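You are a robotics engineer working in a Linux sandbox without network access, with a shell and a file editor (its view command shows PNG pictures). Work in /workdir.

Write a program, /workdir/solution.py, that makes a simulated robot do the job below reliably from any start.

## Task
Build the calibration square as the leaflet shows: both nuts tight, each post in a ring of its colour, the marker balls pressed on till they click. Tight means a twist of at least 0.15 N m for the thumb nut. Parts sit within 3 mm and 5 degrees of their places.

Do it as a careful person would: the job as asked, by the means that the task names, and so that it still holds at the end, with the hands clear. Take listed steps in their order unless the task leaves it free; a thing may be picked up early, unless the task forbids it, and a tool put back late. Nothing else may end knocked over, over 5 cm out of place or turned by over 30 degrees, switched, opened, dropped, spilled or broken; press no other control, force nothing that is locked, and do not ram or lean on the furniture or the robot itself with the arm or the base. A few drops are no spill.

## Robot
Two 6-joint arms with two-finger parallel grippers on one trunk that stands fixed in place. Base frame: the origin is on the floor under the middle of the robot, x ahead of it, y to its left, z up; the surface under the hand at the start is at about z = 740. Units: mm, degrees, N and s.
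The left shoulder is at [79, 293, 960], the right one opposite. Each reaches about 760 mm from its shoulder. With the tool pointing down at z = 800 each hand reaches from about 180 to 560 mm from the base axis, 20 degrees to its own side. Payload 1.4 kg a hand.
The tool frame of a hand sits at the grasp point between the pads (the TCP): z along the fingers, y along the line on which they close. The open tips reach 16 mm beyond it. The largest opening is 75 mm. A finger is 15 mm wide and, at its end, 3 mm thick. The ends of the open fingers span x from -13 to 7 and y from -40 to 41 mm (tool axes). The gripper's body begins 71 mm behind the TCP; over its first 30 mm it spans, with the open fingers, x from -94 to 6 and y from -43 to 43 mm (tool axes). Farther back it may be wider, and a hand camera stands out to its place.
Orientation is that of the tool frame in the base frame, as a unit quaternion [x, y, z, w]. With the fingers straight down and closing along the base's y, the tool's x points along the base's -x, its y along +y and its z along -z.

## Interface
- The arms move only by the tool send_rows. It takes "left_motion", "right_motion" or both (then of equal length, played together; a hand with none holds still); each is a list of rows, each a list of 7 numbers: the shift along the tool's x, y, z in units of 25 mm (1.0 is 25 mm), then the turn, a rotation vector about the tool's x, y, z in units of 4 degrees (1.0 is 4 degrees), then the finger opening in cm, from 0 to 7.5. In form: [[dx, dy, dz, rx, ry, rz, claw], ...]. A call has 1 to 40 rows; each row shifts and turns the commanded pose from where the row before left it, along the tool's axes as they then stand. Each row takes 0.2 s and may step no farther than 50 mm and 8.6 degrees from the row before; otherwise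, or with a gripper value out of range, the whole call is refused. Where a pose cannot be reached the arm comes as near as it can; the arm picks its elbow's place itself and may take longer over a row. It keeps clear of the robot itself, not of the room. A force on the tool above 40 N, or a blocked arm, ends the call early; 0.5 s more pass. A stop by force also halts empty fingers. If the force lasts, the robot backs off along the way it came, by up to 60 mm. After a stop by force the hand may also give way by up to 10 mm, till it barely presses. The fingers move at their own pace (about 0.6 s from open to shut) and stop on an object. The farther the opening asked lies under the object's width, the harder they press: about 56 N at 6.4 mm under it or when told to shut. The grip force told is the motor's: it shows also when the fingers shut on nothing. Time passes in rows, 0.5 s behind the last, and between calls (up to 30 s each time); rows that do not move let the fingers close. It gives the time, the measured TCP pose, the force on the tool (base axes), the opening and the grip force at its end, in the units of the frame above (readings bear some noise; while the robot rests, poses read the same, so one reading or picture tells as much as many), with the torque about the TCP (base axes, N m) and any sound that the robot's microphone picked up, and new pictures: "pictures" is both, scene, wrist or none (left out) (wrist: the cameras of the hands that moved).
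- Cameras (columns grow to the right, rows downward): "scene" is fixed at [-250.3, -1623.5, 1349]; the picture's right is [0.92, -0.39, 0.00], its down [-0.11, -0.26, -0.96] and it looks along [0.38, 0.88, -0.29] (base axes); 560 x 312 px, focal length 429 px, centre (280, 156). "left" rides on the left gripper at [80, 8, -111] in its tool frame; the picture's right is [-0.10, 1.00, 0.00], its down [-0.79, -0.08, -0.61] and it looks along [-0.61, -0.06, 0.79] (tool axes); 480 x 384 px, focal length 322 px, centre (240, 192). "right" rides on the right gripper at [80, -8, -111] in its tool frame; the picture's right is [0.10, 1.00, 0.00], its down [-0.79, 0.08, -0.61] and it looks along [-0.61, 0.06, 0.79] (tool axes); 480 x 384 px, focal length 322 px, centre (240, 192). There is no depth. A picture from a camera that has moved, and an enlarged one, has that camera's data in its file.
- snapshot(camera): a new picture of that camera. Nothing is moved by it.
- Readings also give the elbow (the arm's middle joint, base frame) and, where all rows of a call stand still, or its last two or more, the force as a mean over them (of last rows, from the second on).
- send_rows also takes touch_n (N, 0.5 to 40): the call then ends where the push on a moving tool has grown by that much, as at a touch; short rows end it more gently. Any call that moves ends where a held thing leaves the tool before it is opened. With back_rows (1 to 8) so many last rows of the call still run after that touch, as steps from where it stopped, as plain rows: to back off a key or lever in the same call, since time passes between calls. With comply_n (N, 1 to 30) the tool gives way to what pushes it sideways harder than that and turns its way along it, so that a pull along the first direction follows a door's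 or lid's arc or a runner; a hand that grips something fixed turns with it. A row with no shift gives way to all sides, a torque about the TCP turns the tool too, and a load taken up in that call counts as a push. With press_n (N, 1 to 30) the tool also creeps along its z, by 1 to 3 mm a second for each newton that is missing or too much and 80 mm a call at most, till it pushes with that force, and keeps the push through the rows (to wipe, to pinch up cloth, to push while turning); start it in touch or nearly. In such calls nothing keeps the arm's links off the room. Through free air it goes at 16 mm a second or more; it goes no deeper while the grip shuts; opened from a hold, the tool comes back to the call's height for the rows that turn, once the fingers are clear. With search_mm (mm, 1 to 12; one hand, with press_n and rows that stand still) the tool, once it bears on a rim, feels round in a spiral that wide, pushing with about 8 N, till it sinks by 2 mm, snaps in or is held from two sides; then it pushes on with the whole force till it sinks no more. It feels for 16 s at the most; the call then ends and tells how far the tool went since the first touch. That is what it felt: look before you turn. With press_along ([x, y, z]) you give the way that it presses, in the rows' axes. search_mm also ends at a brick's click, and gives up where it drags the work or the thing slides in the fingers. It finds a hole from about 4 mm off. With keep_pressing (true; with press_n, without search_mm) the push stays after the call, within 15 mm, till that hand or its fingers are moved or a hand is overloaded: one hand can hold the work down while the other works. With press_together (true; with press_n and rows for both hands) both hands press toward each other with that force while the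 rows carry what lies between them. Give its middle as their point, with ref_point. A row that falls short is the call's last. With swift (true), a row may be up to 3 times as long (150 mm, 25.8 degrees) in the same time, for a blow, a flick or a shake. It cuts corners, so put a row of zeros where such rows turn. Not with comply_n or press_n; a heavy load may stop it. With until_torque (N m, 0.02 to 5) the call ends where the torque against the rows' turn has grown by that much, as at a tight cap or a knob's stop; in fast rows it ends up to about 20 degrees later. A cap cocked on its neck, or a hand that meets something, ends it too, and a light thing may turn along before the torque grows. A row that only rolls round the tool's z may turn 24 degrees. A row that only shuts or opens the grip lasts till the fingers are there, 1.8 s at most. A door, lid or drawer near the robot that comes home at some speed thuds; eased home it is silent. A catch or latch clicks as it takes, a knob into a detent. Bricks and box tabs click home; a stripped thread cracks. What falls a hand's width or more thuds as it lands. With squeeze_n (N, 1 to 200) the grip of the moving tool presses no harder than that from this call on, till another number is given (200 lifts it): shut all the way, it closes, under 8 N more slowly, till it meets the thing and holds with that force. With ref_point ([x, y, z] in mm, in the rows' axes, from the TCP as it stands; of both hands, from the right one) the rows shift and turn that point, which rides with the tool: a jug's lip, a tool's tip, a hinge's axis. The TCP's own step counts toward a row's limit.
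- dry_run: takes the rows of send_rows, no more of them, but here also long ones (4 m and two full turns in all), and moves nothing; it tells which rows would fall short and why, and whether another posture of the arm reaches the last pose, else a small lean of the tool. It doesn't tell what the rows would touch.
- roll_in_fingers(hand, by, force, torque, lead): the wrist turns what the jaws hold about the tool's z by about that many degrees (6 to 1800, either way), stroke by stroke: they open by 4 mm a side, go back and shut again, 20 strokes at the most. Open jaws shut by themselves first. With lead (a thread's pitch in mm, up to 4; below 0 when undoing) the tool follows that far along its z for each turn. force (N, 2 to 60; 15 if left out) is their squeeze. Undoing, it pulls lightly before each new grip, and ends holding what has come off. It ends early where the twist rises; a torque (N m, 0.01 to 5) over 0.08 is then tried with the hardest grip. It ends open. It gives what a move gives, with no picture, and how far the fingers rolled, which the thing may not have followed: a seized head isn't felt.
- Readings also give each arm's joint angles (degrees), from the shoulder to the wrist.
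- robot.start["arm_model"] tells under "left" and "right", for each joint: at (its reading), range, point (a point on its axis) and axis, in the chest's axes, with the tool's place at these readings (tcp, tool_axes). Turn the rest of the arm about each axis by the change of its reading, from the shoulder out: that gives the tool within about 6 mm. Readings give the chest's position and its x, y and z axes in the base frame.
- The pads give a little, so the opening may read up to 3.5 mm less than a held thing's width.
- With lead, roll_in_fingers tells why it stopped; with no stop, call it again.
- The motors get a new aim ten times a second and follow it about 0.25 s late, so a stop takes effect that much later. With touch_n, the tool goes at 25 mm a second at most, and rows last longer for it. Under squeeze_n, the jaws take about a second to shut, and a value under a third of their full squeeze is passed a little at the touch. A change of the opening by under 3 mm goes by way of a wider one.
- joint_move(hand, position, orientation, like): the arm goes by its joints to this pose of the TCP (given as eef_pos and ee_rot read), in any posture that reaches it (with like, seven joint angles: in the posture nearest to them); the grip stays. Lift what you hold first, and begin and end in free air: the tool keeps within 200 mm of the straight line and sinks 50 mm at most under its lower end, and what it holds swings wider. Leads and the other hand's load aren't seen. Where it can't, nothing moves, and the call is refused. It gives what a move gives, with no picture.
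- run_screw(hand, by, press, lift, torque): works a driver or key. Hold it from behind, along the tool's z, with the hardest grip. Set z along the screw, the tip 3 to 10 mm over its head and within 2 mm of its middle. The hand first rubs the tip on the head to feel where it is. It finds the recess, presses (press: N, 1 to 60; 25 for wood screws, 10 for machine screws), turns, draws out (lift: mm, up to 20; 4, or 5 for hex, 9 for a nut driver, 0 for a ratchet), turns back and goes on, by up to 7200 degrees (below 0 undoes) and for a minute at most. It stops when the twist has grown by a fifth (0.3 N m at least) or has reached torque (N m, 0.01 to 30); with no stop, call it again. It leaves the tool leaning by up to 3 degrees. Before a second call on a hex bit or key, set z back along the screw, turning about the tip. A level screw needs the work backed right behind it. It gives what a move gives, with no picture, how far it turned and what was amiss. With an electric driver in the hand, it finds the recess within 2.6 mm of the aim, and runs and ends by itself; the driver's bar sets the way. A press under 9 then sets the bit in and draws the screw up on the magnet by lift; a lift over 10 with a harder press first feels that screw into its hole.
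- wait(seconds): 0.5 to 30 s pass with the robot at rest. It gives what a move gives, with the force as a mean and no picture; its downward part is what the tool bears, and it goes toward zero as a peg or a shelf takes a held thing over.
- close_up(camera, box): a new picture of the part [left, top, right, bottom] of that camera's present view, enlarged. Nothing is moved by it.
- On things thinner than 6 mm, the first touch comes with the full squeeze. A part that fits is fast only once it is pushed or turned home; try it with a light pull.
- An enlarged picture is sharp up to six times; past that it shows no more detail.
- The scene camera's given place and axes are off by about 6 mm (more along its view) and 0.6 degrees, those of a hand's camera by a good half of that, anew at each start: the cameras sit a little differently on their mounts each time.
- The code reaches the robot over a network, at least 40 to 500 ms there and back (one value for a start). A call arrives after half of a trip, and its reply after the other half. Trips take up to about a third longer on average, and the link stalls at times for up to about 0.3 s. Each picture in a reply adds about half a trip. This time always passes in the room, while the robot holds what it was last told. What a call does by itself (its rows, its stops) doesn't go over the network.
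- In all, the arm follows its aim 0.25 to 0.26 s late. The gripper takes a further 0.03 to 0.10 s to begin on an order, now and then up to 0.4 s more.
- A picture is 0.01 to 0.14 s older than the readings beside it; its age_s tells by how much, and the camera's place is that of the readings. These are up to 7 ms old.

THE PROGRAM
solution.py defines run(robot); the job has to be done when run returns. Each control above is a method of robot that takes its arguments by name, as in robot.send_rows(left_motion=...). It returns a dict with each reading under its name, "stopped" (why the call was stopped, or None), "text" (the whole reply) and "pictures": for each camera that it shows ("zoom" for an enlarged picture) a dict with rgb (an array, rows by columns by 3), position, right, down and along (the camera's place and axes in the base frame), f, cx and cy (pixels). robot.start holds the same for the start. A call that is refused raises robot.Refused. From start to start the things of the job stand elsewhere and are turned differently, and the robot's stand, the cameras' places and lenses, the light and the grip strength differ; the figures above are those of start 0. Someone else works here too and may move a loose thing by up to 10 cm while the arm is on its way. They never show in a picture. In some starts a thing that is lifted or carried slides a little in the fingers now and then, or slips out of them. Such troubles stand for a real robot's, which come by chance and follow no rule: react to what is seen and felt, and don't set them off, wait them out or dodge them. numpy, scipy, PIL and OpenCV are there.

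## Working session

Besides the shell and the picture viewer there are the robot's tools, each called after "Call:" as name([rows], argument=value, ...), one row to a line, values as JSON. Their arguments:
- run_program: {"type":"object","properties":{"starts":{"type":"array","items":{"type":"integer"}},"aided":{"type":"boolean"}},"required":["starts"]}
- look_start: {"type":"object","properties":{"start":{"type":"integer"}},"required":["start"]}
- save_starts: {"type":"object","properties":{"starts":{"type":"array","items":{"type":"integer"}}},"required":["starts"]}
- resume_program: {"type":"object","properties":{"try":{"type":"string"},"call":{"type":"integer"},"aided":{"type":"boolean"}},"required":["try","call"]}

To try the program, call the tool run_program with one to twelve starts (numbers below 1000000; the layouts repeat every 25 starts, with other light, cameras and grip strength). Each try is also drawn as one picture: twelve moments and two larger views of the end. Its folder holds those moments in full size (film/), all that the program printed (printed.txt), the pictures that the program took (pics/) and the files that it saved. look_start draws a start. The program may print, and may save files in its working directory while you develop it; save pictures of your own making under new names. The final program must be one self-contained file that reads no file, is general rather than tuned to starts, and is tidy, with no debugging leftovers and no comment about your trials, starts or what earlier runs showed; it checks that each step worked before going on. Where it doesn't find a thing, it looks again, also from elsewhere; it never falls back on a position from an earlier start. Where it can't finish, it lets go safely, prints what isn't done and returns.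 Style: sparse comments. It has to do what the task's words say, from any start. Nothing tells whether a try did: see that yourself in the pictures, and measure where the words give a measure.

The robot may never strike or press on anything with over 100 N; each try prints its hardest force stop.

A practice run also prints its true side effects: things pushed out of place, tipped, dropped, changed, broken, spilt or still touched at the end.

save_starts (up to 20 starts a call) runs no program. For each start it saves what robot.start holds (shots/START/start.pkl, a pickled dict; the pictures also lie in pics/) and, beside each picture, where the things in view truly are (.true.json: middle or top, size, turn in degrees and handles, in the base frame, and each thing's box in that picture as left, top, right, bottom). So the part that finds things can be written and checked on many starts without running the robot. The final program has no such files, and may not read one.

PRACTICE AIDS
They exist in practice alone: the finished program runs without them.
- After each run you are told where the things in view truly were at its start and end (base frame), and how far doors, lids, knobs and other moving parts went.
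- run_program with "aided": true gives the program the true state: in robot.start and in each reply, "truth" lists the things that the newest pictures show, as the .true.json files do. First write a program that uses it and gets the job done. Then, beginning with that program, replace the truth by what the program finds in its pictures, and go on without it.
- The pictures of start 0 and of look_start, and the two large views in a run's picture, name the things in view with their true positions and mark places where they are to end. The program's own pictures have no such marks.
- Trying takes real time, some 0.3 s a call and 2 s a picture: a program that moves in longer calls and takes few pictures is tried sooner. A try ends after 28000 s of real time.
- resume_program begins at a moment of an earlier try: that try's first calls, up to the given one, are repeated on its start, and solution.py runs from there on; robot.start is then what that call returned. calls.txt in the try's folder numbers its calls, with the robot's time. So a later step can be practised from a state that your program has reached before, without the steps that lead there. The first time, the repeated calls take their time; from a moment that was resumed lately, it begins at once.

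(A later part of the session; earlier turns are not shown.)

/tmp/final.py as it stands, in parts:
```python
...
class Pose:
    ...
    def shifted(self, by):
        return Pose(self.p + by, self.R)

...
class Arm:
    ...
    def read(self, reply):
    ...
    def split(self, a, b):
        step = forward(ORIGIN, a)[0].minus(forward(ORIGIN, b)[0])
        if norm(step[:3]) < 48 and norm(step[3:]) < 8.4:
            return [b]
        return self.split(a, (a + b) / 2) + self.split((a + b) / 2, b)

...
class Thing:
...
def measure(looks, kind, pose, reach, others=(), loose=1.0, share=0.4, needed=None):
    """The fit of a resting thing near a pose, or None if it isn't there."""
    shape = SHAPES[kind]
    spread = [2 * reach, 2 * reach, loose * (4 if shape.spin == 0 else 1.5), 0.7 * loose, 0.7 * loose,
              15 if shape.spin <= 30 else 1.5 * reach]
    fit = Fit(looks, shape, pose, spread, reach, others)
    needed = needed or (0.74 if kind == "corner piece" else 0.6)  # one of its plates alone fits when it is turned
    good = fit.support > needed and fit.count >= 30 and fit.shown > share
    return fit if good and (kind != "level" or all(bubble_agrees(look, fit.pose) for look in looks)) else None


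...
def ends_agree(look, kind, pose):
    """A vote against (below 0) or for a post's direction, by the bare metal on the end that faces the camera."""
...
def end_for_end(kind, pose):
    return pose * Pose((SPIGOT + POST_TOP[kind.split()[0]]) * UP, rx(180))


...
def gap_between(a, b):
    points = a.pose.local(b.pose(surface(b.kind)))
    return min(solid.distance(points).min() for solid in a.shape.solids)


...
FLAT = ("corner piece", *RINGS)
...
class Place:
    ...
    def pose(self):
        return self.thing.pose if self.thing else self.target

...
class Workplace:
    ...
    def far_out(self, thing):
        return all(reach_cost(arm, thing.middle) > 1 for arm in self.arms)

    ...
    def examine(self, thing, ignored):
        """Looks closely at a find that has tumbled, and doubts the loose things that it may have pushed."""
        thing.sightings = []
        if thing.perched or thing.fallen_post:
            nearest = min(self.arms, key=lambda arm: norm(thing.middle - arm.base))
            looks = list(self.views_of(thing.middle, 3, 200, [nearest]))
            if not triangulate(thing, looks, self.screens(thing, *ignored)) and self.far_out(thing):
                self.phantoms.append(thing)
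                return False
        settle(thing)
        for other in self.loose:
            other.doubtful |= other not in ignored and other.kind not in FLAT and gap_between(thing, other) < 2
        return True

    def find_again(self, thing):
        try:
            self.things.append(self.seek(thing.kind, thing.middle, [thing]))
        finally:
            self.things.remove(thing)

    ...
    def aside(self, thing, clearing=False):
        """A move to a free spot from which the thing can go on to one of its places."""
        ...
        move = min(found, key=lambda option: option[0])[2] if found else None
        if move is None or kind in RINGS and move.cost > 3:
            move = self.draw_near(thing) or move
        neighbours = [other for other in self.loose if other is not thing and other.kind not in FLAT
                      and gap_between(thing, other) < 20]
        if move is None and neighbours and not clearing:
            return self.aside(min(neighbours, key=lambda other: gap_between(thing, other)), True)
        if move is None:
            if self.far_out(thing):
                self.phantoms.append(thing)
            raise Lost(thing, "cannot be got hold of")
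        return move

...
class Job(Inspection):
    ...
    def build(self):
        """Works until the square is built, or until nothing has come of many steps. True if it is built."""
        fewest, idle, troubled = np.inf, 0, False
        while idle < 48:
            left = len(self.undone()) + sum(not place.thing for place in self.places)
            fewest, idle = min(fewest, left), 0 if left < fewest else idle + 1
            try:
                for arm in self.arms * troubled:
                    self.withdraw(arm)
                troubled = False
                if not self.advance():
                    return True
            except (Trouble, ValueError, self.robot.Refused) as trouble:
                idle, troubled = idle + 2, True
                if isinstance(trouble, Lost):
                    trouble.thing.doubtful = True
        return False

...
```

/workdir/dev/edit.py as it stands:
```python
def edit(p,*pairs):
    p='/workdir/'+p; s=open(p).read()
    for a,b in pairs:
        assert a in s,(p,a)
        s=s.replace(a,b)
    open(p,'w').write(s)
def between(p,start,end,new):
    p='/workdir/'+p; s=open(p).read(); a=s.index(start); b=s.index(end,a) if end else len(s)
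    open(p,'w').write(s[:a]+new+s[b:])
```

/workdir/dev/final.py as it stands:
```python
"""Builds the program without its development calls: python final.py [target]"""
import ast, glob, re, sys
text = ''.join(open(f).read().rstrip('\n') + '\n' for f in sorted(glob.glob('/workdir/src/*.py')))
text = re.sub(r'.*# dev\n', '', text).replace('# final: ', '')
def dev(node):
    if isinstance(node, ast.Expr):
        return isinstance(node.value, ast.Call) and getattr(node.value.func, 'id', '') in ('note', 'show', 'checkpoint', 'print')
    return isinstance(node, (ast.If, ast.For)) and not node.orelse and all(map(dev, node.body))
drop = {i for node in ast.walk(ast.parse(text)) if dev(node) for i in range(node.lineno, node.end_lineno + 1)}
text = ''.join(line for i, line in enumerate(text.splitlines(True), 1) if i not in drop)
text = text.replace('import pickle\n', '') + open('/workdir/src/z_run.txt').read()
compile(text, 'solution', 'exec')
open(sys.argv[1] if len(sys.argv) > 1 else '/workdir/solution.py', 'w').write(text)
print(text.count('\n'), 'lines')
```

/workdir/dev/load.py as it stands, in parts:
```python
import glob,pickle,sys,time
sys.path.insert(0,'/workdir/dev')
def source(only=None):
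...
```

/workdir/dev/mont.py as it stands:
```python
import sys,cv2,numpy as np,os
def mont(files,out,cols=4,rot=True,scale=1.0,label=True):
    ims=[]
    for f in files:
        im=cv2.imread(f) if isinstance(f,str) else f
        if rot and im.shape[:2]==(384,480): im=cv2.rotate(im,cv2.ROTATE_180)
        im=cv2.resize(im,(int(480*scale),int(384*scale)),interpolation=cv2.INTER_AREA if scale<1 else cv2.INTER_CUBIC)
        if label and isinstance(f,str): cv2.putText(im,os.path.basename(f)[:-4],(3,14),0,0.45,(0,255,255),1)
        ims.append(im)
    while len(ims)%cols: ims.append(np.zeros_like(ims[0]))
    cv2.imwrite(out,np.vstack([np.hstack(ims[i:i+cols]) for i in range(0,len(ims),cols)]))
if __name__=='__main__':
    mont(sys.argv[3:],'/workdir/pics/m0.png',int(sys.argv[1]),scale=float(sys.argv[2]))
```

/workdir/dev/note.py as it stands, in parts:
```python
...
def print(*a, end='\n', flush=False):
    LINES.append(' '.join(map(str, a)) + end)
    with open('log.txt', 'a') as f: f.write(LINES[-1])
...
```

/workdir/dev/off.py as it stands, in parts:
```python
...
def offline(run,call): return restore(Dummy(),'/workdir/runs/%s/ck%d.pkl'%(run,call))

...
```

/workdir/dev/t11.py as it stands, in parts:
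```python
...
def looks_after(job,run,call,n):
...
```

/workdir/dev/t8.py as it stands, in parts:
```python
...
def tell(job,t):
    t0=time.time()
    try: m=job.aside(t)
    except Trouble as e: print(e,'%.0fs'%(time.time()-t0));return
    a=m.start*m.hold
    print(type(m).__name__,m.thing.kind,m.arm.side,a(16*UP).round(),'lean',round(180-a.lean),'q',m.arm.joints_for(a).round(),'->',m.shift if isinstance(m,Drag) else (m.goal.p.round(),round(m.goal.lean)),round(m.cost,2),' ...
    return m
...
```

```bash
cd /workdir/dev; cat > /tmp/e4.py <<'E'
import sys; sys.path.insert(0,'/workdir/dev')
from edit import edit
edit('src/j_job.py',
('''        for other in self.loose:
            other.doubtful |= other not in ignored and other.kind not in FLAT and gap_between(thing, other) < 2
''',''),
('''"""Looks closely at a find that has tumbled, and doubts the loose things that it may have pushed."""''',
 '''"""Looks closely at a find that has tumbled. False if it is something else at the edge of the bench."""'''),
('''            if self.far_out(thing):
                self.phantoms.append(thing)
''','''            if kind not in FLAT and self.far_out(thing):
                self.phantoms.append(Thing(kind, thing.pose))
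'''))
edit('src/l_handling.py',
('''                idle, troubled = idle + 2, True
''','''                print("Trying again:", trouble)
                idle, troubled = idle + 2, True
'''))
E
python /tmp/e4.py; cd ..; python dev/final.py /tmp/final.py; diff /tmp/final.py bak/solution_0500.py; cd dev; cat > /tmp/o6.py <<'E'
import os; os.chdir('/workdir/dev')
exec(open('t11.py').read().split("if __name__=='__main__':\n    job,move")[0])
R='053_start78'
job,move,place=offline(R,627)
for a in job.arms:a.held=None
L=looks_after(job,R,628,14);looks=iter(L)
job.views_of=lambda point,count,*a,**k:[l for _,l in zip(range(count),looks)] if not a else L[3:6]
job.find_again(move.thing)
post=job.things[-1];print(post.middle,post.pose.lean,post.pose.R[:,2])
print([ends_agree(v,post.kind,post.pose) for v in L[3:7]],[ends_agree(v,post.kind,end_for_end(post.kind,post.pose)) for v in L[3:7]])
tell(job,post)
job.direct=lambda *a,**k:None; job.draw_near=lambda t:None
try: job.aside(post)
except Lost as e: print(e,e.thing.kind,job.phantoms)
post.pose=post.pose.shifted(np.array([340,-530,0.]))
try: job.aside(post)
except Lost as e: print(e,e.thing.kind,job.phantoms)
print(job.examine(Thing(post.kind,post.pose),[]),len(job.phantoms))
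E
python /tmp/o6.py; diff -r ../bak/src_0240 ../src | grep "^>" | cut -c1-150 | head -120
```

```text
2489 lines
1622c1622
<         """Looks closely at a find that has tumbled. False if it is something else at the edge of the bench."""
---
>         """Looks closely at a find that has tumbled, and doubts the loose things that it may have pushed."""
1630a1631,1632
>         for other in self.loose:
>             other.doubtful |= other not in ignored and other.kind not in FLAT and gap_between(thing, other) < 2
1744,1745c1746,1747
<             if kind not in FLAT and self.far_out(thing):
<                 self.phantoms.append(Thing(kind, thing.pose))
---
>             if self.far_out(thing):
>                 self.phantoms.append(thing)
 triangulated 3 [322.2 -110.3 746.3] 89.8
 triangulated 3 [322.2 -110.3 746.3] 89.85
 triangulated 3 [322.2 -110.3 746.3] 89.84
 found blue post [344.9 -127.5 746.5] 55.4 90.0 5
[ 322.17 -110.34  746.5 ] 89.99999999999952 [-0.8  0.6  0. ]
 stub 7.8740067 False
 stub 4.7890506 True
 stub 4.919302 True
 stub 0.0 True
 stub 7.874007 True
 stub 4.789051 False
 stub 4.9193015 False
 stub 0.0 False
[2, 1, 1, 0] [-2, -1, -1, 0]
Move blue post left [ 332. -118.  742.] lean 6 q [-57.  67.  50.  54.  -0. -16.] -> (array([425., 174., 746.]), 90) 1.97 7s
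the ball cannot be got hold of ball []
the blue post cannot be got hold of blue post [<__main__.Thing object at 0x7f412a7fedd0>]
 triangulated 0 [662.2 -640.3 746.5] 90.0
 triangulated 0 [662.2 -640.3 746.5] 90.0
 triangulated 0 [662.2 -640.3 746.5] 90.0
False 2
>     """A thing has to be looked for again."""
>     def __init__(self, thing, why="is not where it should be"):
>         super().__init__(f"the {thing.kind} {why}")
>           "nut": Shape([Cylinder(12.65, 4, 15, "gilt", bevel=0.3), Cylinder(7, 0, 4, "gilt")], spin=30),
>          "nut": [Pose(), Pose(12.4 * UP, ry(90))],
>         self.sightings, self.doubtful, self.votes = [], False, 0
>                     ends = [0] if rest.lean < 10 or kind in ("ball", "level") else range(0, 360, shape.spin or 180)
> def ends_agree(look, kind, pose):
>     """A vote against (below 0) or for a post's direction, by the bare metal on the end that faces the camera."""
>     spigot = 2 if width > 7.2 else -1 if 3.5 < width < 6.6 else 0
>     return -spigot if upper else spigot
>     """Fits a thing that may lie at any height and slope. False if no picture shows it."""
>     seen = not looks
>         seen, thing.sightings = seen or bool(thing.sightings), []
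>     return seen
> 
> 
> def gap_between(a, b):
>     points = a.pose.local(b.pose(surface(b.kind)))
>     return min(solid.distance(points).min() for solid in a.shape.solids)
>     if SHAPES[kind].spin <= 30 and pose.lean > 20:
> def failures(arm, tool):
>     return sum(norm(miss[:3]) < 25 and norm(miss[3:]) < 20 for miss in map(tool.minus, arm.failed_at))
> 
> 
>             options.append(((strain(q) + strain(above)) / 2 + 0.7 * failures(arm, tool), pose))
>     lying = SHAPES[kind].spin <= 30 and start.lean > 20
> 
>     @property
>     def awkward(self):
>         """An arm that is held at a slant tends to swing in the fingers when it meets its stud."""
>         return self.thing.kind in RINGS and glance(self.goal * self.hold) > 60
>     """How to turn a thing to stand it up. A fallen level or nut, turned most of the way, tips on by itself."""
>     if thing.kind == "nut" and thing.pose.lean > 10:
>         return [ry(22)]
>         self.things, self.bench, self.site = [], None, None
>         self.vain_searches, self.phantoms = 0, []
>     def far_out(self, thing):
>         return all(reach_cost(arm, thing.middle) > 1 for arm in self.arms)
> 
>         looks, mistakable = [], [known for known in self.besides(*ignored) if known not in self.loose
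>                                  or known.kind in FLAT or SIGNS[known.kind][0] == SIGNS[kind][0]]
>                          and not any(overlap(known, new) for known in mistakable + self.phantoms)]
>                 thing = min(found, key=lambda new: norm(new.middle - point), default=None)
>                 if thing and self.examine(thing, ignored):
>         self.vain_searches, self.phantoms = self.vain_searches + 1, []
>     def examine(self, thing, ignored):
>         """Looks closely at a find that has tumbled. False if it is something else at the edge of the bench."""
>         thing.sightings = []
>         if thing.perched or thing.fallen_post:
>             nearest = min(self.arms, key=lambda arm: norm(thing.middle - arm.base))
>             looks = list(self.views_of(thing.middle, 3, 200, [nearest]))
>             if not triangulate(thing, looks, self.screens(thing, *ignored)) and self.far_out(thing):
>                 self.phantoms.append(thing)
>                 return False
>         settle(thing)
>         return True
> 
>     def aside(self, thing, clearing=False):
>         neighbours = [other for other in self.loose if other is not thing and other.kind not in FLAT
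>                       and gap_between(thing, other) < 20]
>         if move is None and neighbours and not clearing:
>             return self.aside(min(neighbours, key=lambda other: gap_between(thing, other)), True)
>             if kind not in FLAT and self.far_out(thing):
>                 self.phantoms.append(Thing(kind, thing.pose))
>             raise Lost(thing, "cannot be got hold of")
>     def detour(self, move):
>         """For an awkward hold, a move aside from where the thing can be taken in a better one."""
>         thing = move.thing
>         if move.awkward or failures(move.arm, move.goal * move.hold):
>             with contextlib.suppress(Trouble):
>                 other = self.aside(thing)
>                 if other.thing is thing and other.goal and self.onward(thing, other.goal) < move.cost - 0.5:
>                     return other
>         return None
> 
>         placed = Thing(place.kind, place.target)
>         return [other for other in self.loose if other is not thing and gap_between(placed, other) < 14]
>                     total += min(move.cost + move.awkward, 2.5) if move else 2.5
>                 move, place = min(moves, key=lambda option: option[0].cost)
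>                 detour = self.detour(move)
>                 return (detour, None) if detour else (move, place)
>         thing.votes += ends_agree(view, thing.kind, thing.pose) if thing.fallen_post else 0
>         if thing.votes < 0:
>             thing.pose, thing.votes = end_for_end(thing.kind, thing.pose), -thing.votes
>         earlier = 2 * failures(arm, goal * arm.grip.inverse)
>             beside = rz(137 * (trial + earlier))[:, 0] * np.clip(0.3 * (trial + earlier - 1), 0, 1.2)
>         while idle < 48:
>                 print("Trying again:", trouble)
```

```bash
cd /workdir/dev; cat > /tmp/e5.py <<'E'
import sys; sys.path.insert(0,'/workdir/dev')
from edit import edit
edit('src/l_handling.py',('''                print("Trying again:", trouble)
''','''                # final: print("Trying again:", trouble)
'''))
edit('src/g_finding.py',('''    needed = needed or (0.74 if kind == "corner piece" else 0.6)  # one of its plates alone fits when it is turned
''','''    needed = needed or (0.74 if kind == "corner piece" else 0.68 if kind == "nut" and pose.lean > 20 else 0.6)
'''))
E
python /tmp/e5.py; cd ..; python dev/final.py; diff solution.py /tmp/final.py; awk 'length>120' solution.py; python -m py_compile solution.py && cp solution.py bak/solution_0550.py; cp -r src bak/src_0550
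```

```text
2489 lines
923c923
<     needed = needed or (0.74 if kind == "corner piece" else 0.68 if kind == "nut" and pose.lean > 20 else 0.6)
---
>     needed = needed or (0.74 if kind == "corner piece" else 0.6)  # one of its plates alone fits when it is turned
```

Call:
run_program(starts=[145,146,148,149])

```text
start 145: the program ran to its end; ended at 1784 s after 738 calls; force stops 0; side effects: none; picture: runs/058_start145/film.png
truly, at the start (base frame, mm): corner piece middle [405.0, -82.0, 756.0], turned -56.0 degrees; long arm middle [523.0, -39.0, 750.0], turned -96.0 degrees; short arm middle [613.0, 3.0, 750.0], turned 94.0 degrees; spirit level middle [299.0, 45.0, 749.0], turned -120.0 degrees; spirit level middle [428.0, 104.0, 749.0], turned 93.0 degrees; tall gold post middle [569.0, -313.0, 786.0], turned -92.0 degrees; short red post middle [285.0, -109.0, 759.0], turned 171.0 degrees; medium blue post middle [523.0, -356.0, 775.0], turned -92.0 degrees; short red post middle [648.0, -344.0, 759.0], turned -175.0 degrees; medium blue post middle [571.0, -268.0, 775.0], turned -92.0 degrees; tall gold post middle [568.0, -358.0, 786.0], turned -92.0 degrees; thumb nut middle [444.0, 48.0, 747.0], turned 49.0 degrees; thumb nut middle [375.0, 44.0, 747.0], turned -108.0 degrees; marker ball middle [585.0, -204.0, 754.0], turned 65.0 degrees; marker ball middle [531.0, -451.0, 754.0], turned -101.0 degrees; marker ball middle [279.0, -364.0, 754.0], turned 171.0 degrees
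truly, at the end (base frame, mm): corner piece middle [336.0, -217.0, 756.0], turned -76.0 degrees; long arm middle [338.0, -336.0, 750.0], turned -76.0 degrees; short arm middle [414.0, -168.0, 750.0], turned 15.0 degrees; spirit level middle [340.0, -340.0, 762.0], turned 105.0 degrees; spirit level middle [442.0, -160.0, 762.0], turned 14.0 degrees; tall gold post middle [491.0, -148.0, 788.0], turned -74.0 degrees; short red post middle [365.0, -439.0, 768.0], turned 92.0 degrees; short red post middle [326.0, -290.0, 768.0], turned 153.0 degrees; medium blue post middle [353.0, -391.0, 777.0], turned 143.0 degrees; thumb nut middle [353.0, -184.0, 767.0], turned -130.0 degrees; marker ball middle [365.0, -439.0, 796.0], turned 152.0 degrees; marker ball middle [326.0, -290.0, 796.0], turned 155.0 degrees; marker ball middle [353.0, -391.0, 814.0], turned 156.0 degrees; blue data lead middle [348.0, -655.0, 743.0]; blue plug middle [455.0, -629.0, 747.0], turned -90.0 degrees; marker holder middle [498.0, -310.0, 749.0], turned -92.0 degrees
The square is built.

start 146: the program ran to its end; ended at 1817 s after 691 calls; force stops 0; side effects: none; picture: runs/058_start146/film.png
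truly, at the start (base frame, mm): corner piece middle [487.0, 231.0, 756.0], turned -15.0 degrees; long arm middle [531.0, -169.0, 750.0], turned -86.0 degrees; short arm middle [401.0, 59.0, 750.0], turned 35.0 degrees; spirit level middle [380.0, 232.0, 749.0], turned 30.0 degrees; spirit level middle [527.0, 46.0, 749.0], turned 68.0 degrees; tall gold post middle [577.0, -380.0, 786.0], turned -90.0 degrees; short red post middle [537.0, -502.0, 759.0], turned -70.0 degrees; medium blue post middle [532.0, -425.0, 775.0], turned -90.0 degrees; short red post middle [630.0, -107.0, 759.0], turned 175.0 degrees; medium blue post middle [577.0, -335.0, 775.0], turned -90.0 degrees; tall gold post middle [577.0, -425.0, 786.0], turned -90.0 degrees; thumb nut middle [431.0, -68.0, 747.0], turned -144.0 degrees; thumb nut middle [632.0, 236.0, 747.0], turned -24.0 degrees; marker ball middle [285.0, -322.0, 754.0], turned 98.0 degrees; marker ball middle [594.0, -250.0, 754.0], turned 37.0 degrees; marker ball middle [387.0, -529.0, 754.0], turned 108.0 degrees
truly, at the end (base frame, mm): corner piece middle [305.0, -93.0, 756.0], turned -42.0 degrees; long arm middle [373.0, -191.0, 750.0], turned -42.0 degrees; short arm middle [344.0, -9.0, 750.0], turned 47.0 degrees; spirit level middle [376.0, -193.0, 762.0], turned -42.0 degrees; spirit level middle [364.0, 13.0, 762.0], turned 47.0 degrees; tall gold post middle [265.0, -95.0, 789.0], turned -21.0 degrees; short red post middle [336.0, -158.0, 768.0], turned 78.0 degrees; medium blue post middle [330.0, -24.0, 777.0], turned 76.0 degrees; short red post middle [452.0, -262.0, 768.0], turned 166.0 degrees; medium blue post middle [415.0, -228.0, 777.0], turned -14.0 degrees; tall gold post middle [398.0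, 49.0, 788.0], turned -41.0 degrees; thumb nut middle [300.0, -56.0, 767.0], turned -147.0 degrees; thumb nut middle [304.0, -130.0, 767.0], turned -117.0 degrees; marker ball middle [336.0, -158.0, 796.0], turned 121.0 degrees; marker ball middle [398.0, 49.0, 836.0], turned 83.0 degrees; marker ball middle [452.0, -262.0, 796.0], turned 148.0 degrees
The square is built.

start 148: the program ran to its end; ended at 6591 s after 1662 calls; force stops 0; side effects: none; picture: runs/058_start148/film.png
truly, at the start (base frame, mm): corner piece middle [512.0, -85.0, 756.0], turned 3.0 degrees; long arm middle [591.0, -32.0, 750.0], turned -90.0 degrees; short arm middle [474.0, 291.0, 750.0], turned 3.0 degrees; spirit level middle [438.0, 128.0, 749.0], turned -51.0 degrees; spirit level middle [655.0, 246.0, 749.0], turned 1.0 degrees; tall gold post middle [627.0, -280.0, 786.0], turned -90.0 degrees; short red post middle [518.0, 141.0, 759.0], turned -149.0 degrees; medium blue post middle [582.0, -325.0, 775.0], turned -90.0 degrees; short red post middle [393.0, -225.0, 759.0], turned 153.0 degrees; medium blue post middle [627.0, -235.0, 775.0], turned -90.0 degrees; tall gold post middle [627.0, -325.0, 786.0], turned -90.0 degrees; thumb nut middle [491.0, 97.0, 747.0], turned -87.0 degrees; thumb nut middle [420.0, 17.0, 747.0], turned 0.0 degrees; marker ball middle [673.0, -86.0, 754.0], turned -76.0 degrees; marker ball middle [719.0, -289.0, 754.0], turned -122.0 degrees; marker ball middle [392.0, -113.0, 754.0], turned 142.0 degrees
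truly, at the end (base frame, mm): corner piece middle [347.0, -68.0, 756.0], turned -89.0 degrees; long arm middle [320.0, -184.0, 750.0], turned -90.0 degrees; short arm middle [435.0, -41.0, 750.0], turned 0.0 degrees; spirit level middle [464.0, -40.0, 762.0], turned 0.0 degrees; spirit level middle [320.0, -188.0, 762.0], turned -89.0 degrees; tall gold post middle [319.0, -40.0, 789.0], turned -48.0 degrees; short red post middle [320.0, -136.0, 768.0], turned 119.0 degrees; medium blue post middle [320.0, -240.0, 777.0], turned -171.0 degrees; short red post middle [321.0, -290.0, 768.0], turned 143.0 degrees; medium blue post middle [414.0, -40.0, 777.0], turned -65.0 degrees; tall gold post middle [514.0, -41.0, 788.0], turned -55.0 degrees; thumb nut middle [371.0, -40.0, 767.0], turned -112.0 degrees; thumb nut middle [320.0, -93.0, 767.0], turned -6.0 degrees; marker ball middle [673.0, -86.0, 754.0], turned -76.0 degrees; marker ball middle [719.0, -289.0, 754.0], turned -122.0 degrees; marker ball middle [321.0, -290.0, 796.0], turned 105.0 degrees
Not done: ball not in place, ball not in place, ball not in place.

start 149: the program ran to its end; ended at 3948 s after 1838 calls; force stops 0; side effects: none; picture: runs/058_start149/film.png
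truly, at the start (base frame, mm): corner piece middle [409.0, 141.0, 756.0], turned 79.0 degrees; long arm middle [640.0, -100.0, 750.0], turned -90.0 degrees; short arm middle [692.0, -64.0, 750.0], turned 89.0 degrees; spirit level middle [467.0, -104.0, 749.0], turned -113.0 degrees; spirit level middle [388.0, 287.0, 749.0], turned 68.0 degrees; tall gold post middle [556.0, -390.0, 786.0], turned -100.0 degrees; short red post middle [490.0, -44.0, 759.0], turned -127.0 degrees; medium blue post middle [504.0, -426.0, 775.0], turned -100.0 degrees; medium blue post middle [564.0, -345.0, 775.0], turned -100.0 degrees; tall gold post middle [549.0, -434.0, 786.0], turned -100.0 degrees; thumb nut middle [531.0, 53.0, 747.0], turned 88.0 degrees; thumb nut middle [480.0, 283.0, 747.0], turned 126.0 degrees; marker ball middle [683.0, -317.0, 754.0], turned -147.0 degrees; marker ball middle [431.0, -309.0, 762.0], turned -141.0 degrees; marker ball middle [593.0, 14.0, 754.0], turned 168.0 degrees; marker ball middle [393.0, -169.0, 754.0], turned 149.0 degrees
truly, at the end (base frame, mm): corner piece middle [402.0, 111.0, 756.0], turned -91.0 degrees; long arm middle [373.0, -5.0, 750.0], turned -91.0 degrees; short arm middle [503.0, 219.0, 750.0], turned -1.0 degrees; spirit level middle [467.0, -104.0, 749.0], turned -113.0 degrees; spirit level middle [388.0, 287.0, 749.0], turned 68.0 degrees; tall gold post middle [556.0, -390.0, 786.0], turned -100.0 degrees; medium blue post middle [504.0, -426.0, 775.0], turned -100.0 degrees; medium blue post middle [564.0, -345.0, 775.0], turned -100.0 degrees; tall gold post middle [549.0, -434.0, 786.0], turned -100.0 degrees; thumb nut middle [571.0, 135.0, 747.0], turned 80.0 degrees; thumb nut middle [480.0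, 283.0, 747.0], turned 126.0 degrees; marker ball middle [683.0, -317.0, 754.0], turned -147.0 degrees; marker ball middle [431.0, -309.0, 762.0], turned -141.0 degrees; marker ball middle [593.0, 14.0, 754.0], turned 168.0 degrees; marker ball middle [393.0, -169.0, 754.0], turned 149.0 degrees; marker ball middle [749.0, -363.0, 754.0], turned -21.0 degrees
Not done: short arm not in place, nut not in place, nut not in place, level not in place, level not in place, red post not in place, blue post not in place, red post not in place, blue post not in place, gold post not in place, gold post not in place, ball not in place, ball not in place, ball not in place, ball not in place, ball not in place, ball not in place.
```

```bash
cd /workdir; cat dev/final.py | head -30; for s in 148 149; do ls runs/058_start$s/pics | wc -l; cat runs/058_start$s/printed.txt | cut -c1-150 | uniq -c | head; done; python - <<'E'
import json,glob,os,numpy as np
for s,a in ((148,520),(149,50)):
    fs=sorted(glob.glob('/workdir/runs/058_start%d/pics/*.json'%s),key=lambda f:int(os.path.basename(f).split('_')[0]))
    out=[]
    for f in fs:
        n=int(os.path.basename(f).split('_')[0])
        p=json.load(open(f));P=np.array(p['position']);A=np.array(p['along']);t=(750-P[2])/A[2]
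        out.append('%d%s(%d,%d|%d)'%(n,os.path.basename(f).split('_')[1][0],*(P+t*A)[:2],t))
    print(s,len(out),' '.join(out[(95 if s==148 else 27):][:110]))
E
```

```text
"""Builds the program without its development calls: python final.py [target]"""
import ast, glob, re, sys
text = ''.join(open(f).read().rstrip('\n') + '\n' for f in sorted(glob.glob('/workdir/src/*.py')))
text = re.sub(r'.*# dev\n', '', text).replace('# final: ', '')
def dev(node):
    if isinstance(node, ast.Expr):
        return isinstance(node.value, ast.Call) and getattr(node.value.func, 'id', '') in ('note', 'show', 'checkpoint', 'print')
    return isinstance(node, (ast.If, ast.For)) and not node.orelse and all(map(dev, node.body))
drop = {i for node in ast.walk(ast.parse(text)) if dev(node) for i in range(node.lineno, node.end_lineno + 1)}
text = ''.join(line for i, line in enumerate(text.splitlines(True), 1) if i not in drop)
text = text.replace('import pickle\n', '') + open('/workdir/src/z_run.txt').read()
compile(text, 'solution', 'exec')
open(sys.argv[1] if len(sys.argv) > 1 else '/workdir/solution.py', 'w').write(text)
print(text.count('\n'), 'lines')
1966
      1 Not done: ball not in place, ball not in place, ball not in place.
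414
      1 Not done: short arm not in place, nut not in place, nut not in place, level not in place, level not in place, red post not in place, blue post not in 
148 983 584l(252,-154|234) 595l(253,-152|231) 599r(439,-205|212) 604r(381,-284|229) 612r(382,-283|231) 614r(369,85|202) 619r(402,-206|270) 626r(409,-204|283) 628r(421,-73|199) 634r(384,-282|241) 642r(395,-281|256) 644r(427,-310|196) 649r(385,53|301) 656r(385,63|313) 658r(431,-640|296) 659r(446,-569|307) 660r(534,-492|331) 663r(433,-641|297) 667r(446,-567|306) 668r(538,-491|334) 669r(456,-435|303) 670r(484,-424|331) 671r(487,-470|287) 672r(556,-577|334) 673r(550,-377|309) 674r(493,-274|332) 675r(339,-503|280) 676r(286,-617|331) 677r(306,-420|284) 678r(323,-291|324) 679r(775,-347|357) 680r(777,-383|362) 681r(545,-181|299) 682r(460,-110|323) 683r(307,-130|280) 686l(328,-296|354) 688r(792,-135|438) 689r(777,-174|413) 690r(545,47|333) 692l(548,-99|343) 693l(313,-93|301) 695r(293,68|317) 696r(605,147|404) 697r(543,-79|308) 699l(540,107|304) 700l(522,204|320) 701l(341,151|278) 703r(206,212|345) 706l(745,286|398) 707l(524,153|326) 708l(479,251|274) 709l(547,352|324) 710l(343,323|277) 711l(293,226|324) 712l(767,297|349) 713l(626,262|265) 714l(477,418|259) 715l(530,418|318) 716l(336,451|278) 717l(281,564|329) 718l(627,649|399) 719l(592,339|371) 723r(302,-530|288) 724r(221,-571|327) 725r(303,-445|325) 727r(450,-436|285) 728r(520,-542|335) 729r(413,-569|329) 730r(732,-520|355) 731r(615,-438|276) 732r(710,-481|329) 733r(287,-280|261) 734r(287,-256|326) 735r(311,-386|335) 736r(443,-381|286) 737r(507,-262|331) 738r(519,-366|332) 739r(737,-311|357) 740r(597,-275|275) 741r(697,-252|344) 742r(285,-103|281) 744l(257,-268|350) 746l(163,-225|347) 748r(507,-120|311) 749r(489,-207|320) 750r(409,-94|302) 751r(702,-76|353) 752r(728,-173|350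) 753r(624,-205|272) 754r(300,31|282) 756l(197,-76|339) 758r(198,107|347) 759r(393,57|290) 761l(511,-65|343) 763r(515,96|355) 764r(570,185|406) 767l(512,-104|380) 768l(503,66|313) 769l(251,114|281) 771r(255,298|358) 772r(164,251|349) 774l(501,143|304) 775l(487,237|320) 776l(402,119|298) 777l(694,101|344) 778l(724,196|345) 779l(702,166|321) 780l(303,356|277) 781l(284,269|324) 783l(279,426|333)
149 207 43l(448,176|200) 50l(363,90|165) 56l(364,66|204) 60r(543,-154|209) 69r(523,-183|203) 74r(528,-181|215) 78r(694,-112|215) 83r(663,-18|344) 84r(550,-60|273) 87r(645,22|285) 95r(534,-255|208) 100r(602,-251|281) 103r(569,-256|204) 109r(290,114|217) 124r(290,117|218) 148r(290,117|218) 171r(290,116|216) 195r(289,117|217) 207r(291,115|216) 233r(290,115|217) 242r(289,110|211) 255r(362,85|208) 258r(794,-220|254) 262r(605,96|389) 263r(543,-118|305) 265r(704,-104|225) 270r(575,85|359) 272l(590,-228|472) 274l(554,-193|238) 284r(601,119|393) 286l(598,-221|477) 290r(670,11|247) 294r(715,-216|368) 295r(545,24|370) 299l(552,-197|239) 304r(584,120|390) 306l(543,-152|392) 310r(535,37|217) 314r(523,20|365) 315r(660,-233|381) 319l(537,-199|239) 324r(576,118|388) 326l(534,-156|390) 328l(697,-73|303) 336l(492,213|224) 341l(580,213|312) 343l(533,214|203) 348l(453,188|208) 365l(452,188|206) 378l(455,187|209) 389l(454,189|209) 404l(454,188|207) 414l(452,187|207) 428l(454,187|209) 442l(455,187|209) 451l(454,187|207) 471l(521,215|190) 474l(557,213|204) 479l(457,186|209) 500l(456,188|209) 510l(457,188|209) 525l(456,187|209) 541l(457,187|209) 550l(456,188|208) 561l(455,188|208) 573l(457,188|209) 588l(456,187|208) 606l(551,216|193) 609l(591,212|254) 614l(519,186|263) 630l(518,184|260) 647l(518,187|262) 662l(519,186|262) 674l(518,185|260) 686l(516,186|259) 695l(517,186|259) 709l(518,185|261) 720l(516,185|260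) 742l(574,214|237) 745l(530,215|204) 751l(453,188|206) 762l(452,188|206) 772l(454,188|207) 786l(454,188|206) 798l(454,187|207) 812l(455,187|206) 830l(454,187|207) 842l(454,187|207) 852l(453,187|206) 871l(520,216|190) 874l(619,212|257) 879l(522,185|261) 893l(520,186|260) 905l(520,186|260) 916l(520,184|259) 927l(524,186|262) 940l(519,186|258) 953l(521,186|259) 964l(517,185|257) 976l(520,186|259) 995l(602,211|237) 998l(607,211|222) 1004l(485,187|228) 1019l(487,186|228) 1029l(487,187|228) 1039l(485,187|226) 1049l(485,187|227) 1061l(486,186|228) 1071l(486,185|228) 1085l(485,187|227)
```

View /workdir/runs/058_start148/film.png

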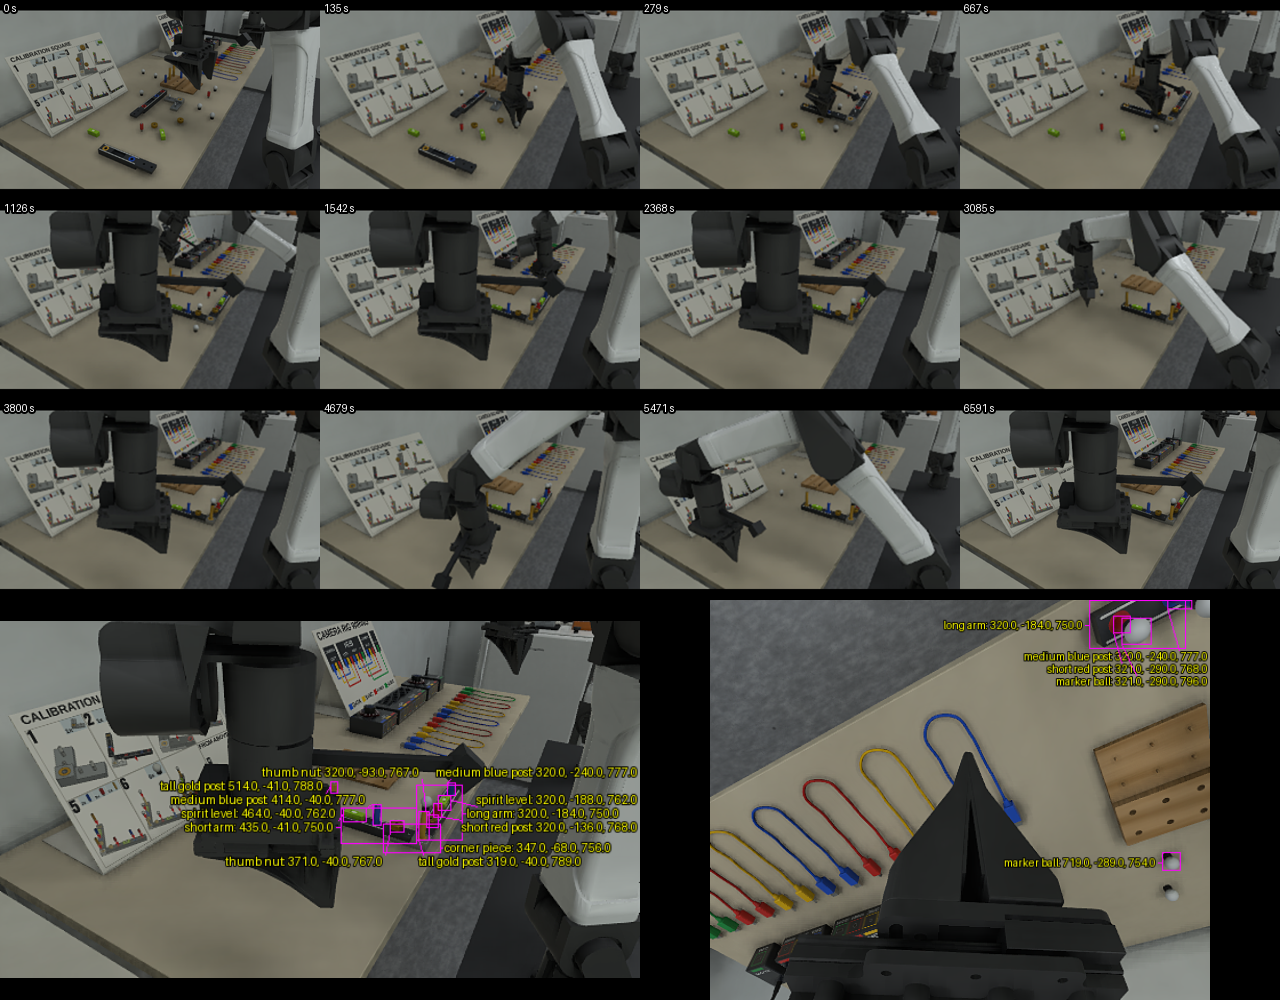

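View /workdir/runs/058_start149/film.png

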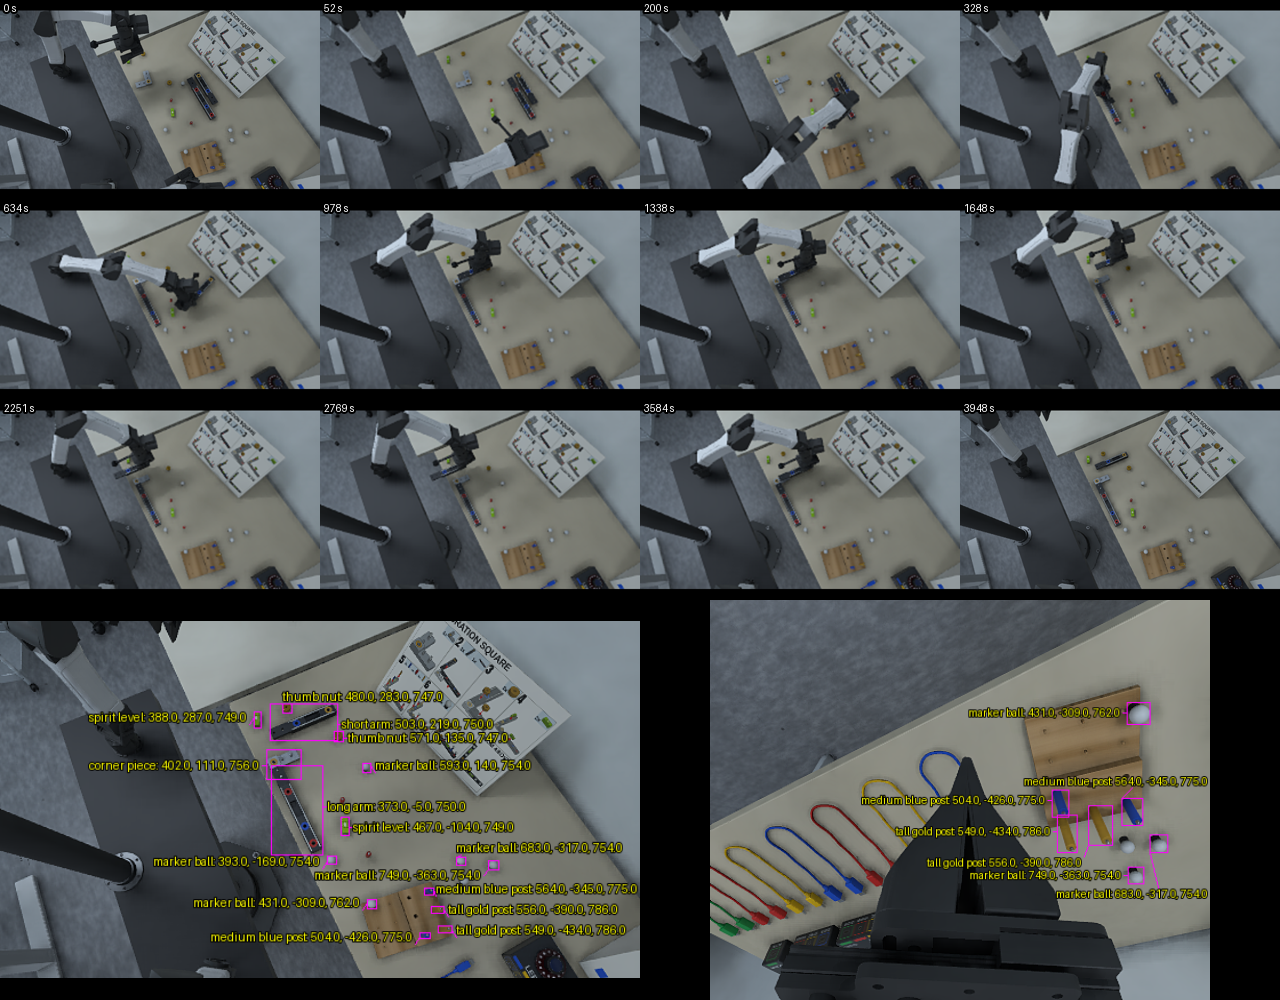

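```bash
cd /workdir; sed -n '640,668p' runs/058_start148/calls.txt | tr '\n' ';'; P=runs/058_start148/pics; ls $P | grep png | awk -F_ '$1>=626 && $1<=668' | tr '\n' ' '; python dev/mont.py 4 0.75 $P/634_right.png $P/642_right.png $P/644_right.png $P/649_right.png $P/656_right.png $P/658_right.png $P/659_right.png $P/660_right.png $P/663_right.png $P/667_right.png $P/679_right.png $P/688_right.png
```

```text
640 1615.5 s send_rows;641 1619.4 s send_rows;642 1623.3 s send_rows;643 1630.3 s send_rows;644 1637.7 s send_rows;645 1641.3 s send_rows;646 1647.4 s send_rows;647 1650.2 s send_rows;648 1655.7 s send_rows;649 1658.8 s send_rows;650 1663.9 s send_rows;651 1668.7 s send_rows;652 1674.7 s send_rows;653 1678.3 s send_rows;654 1682.8 s send_rows;655 1686.5 s send_rows;656 1692.2 s send_rows;657 1696.2 s send_rows;658 1702.1 s send_rows;659 1704.4 s joint_move;660 1705.3 s joint_move;661 1709.5 s send_rows;662 1711.4 s send_rows;663 1715.8 s send_rows;664 1723.3 s send_rows;665 1726.8 s send_rows;666 1732.5 s send_rows;667 1736.9 s send_rows;668 1741.8 s send_rows;626_right.png 628_right.png 634_right.png 642_right.png 644_right.png 649_right.png 656_right.png 658_right.png 659_right.png 660_right.png 663_right.png 667_right.png 668_right.png 
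```

View /workdir/pics/m0.png

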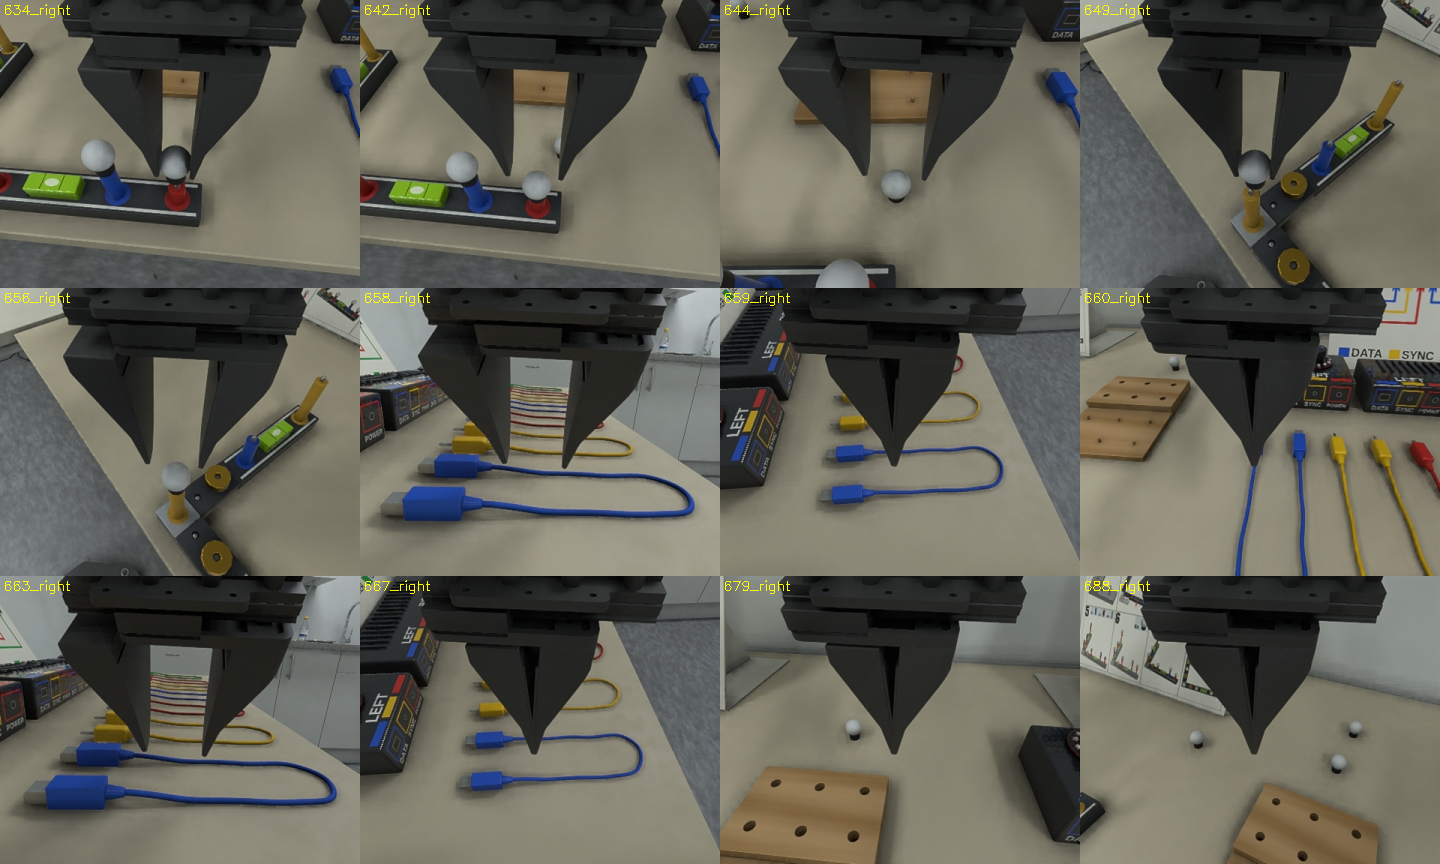

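Call:
save_starts(starts=[148,149])

```text
shots/148: start.pkl, pics/000_scene.true.json, pics/000_right.true.json, pics/000_left.true.json
shots/149: start.pkl, pics/000_scene.true.json, pics/000_right.true.json, pics/000_left.true.json
```

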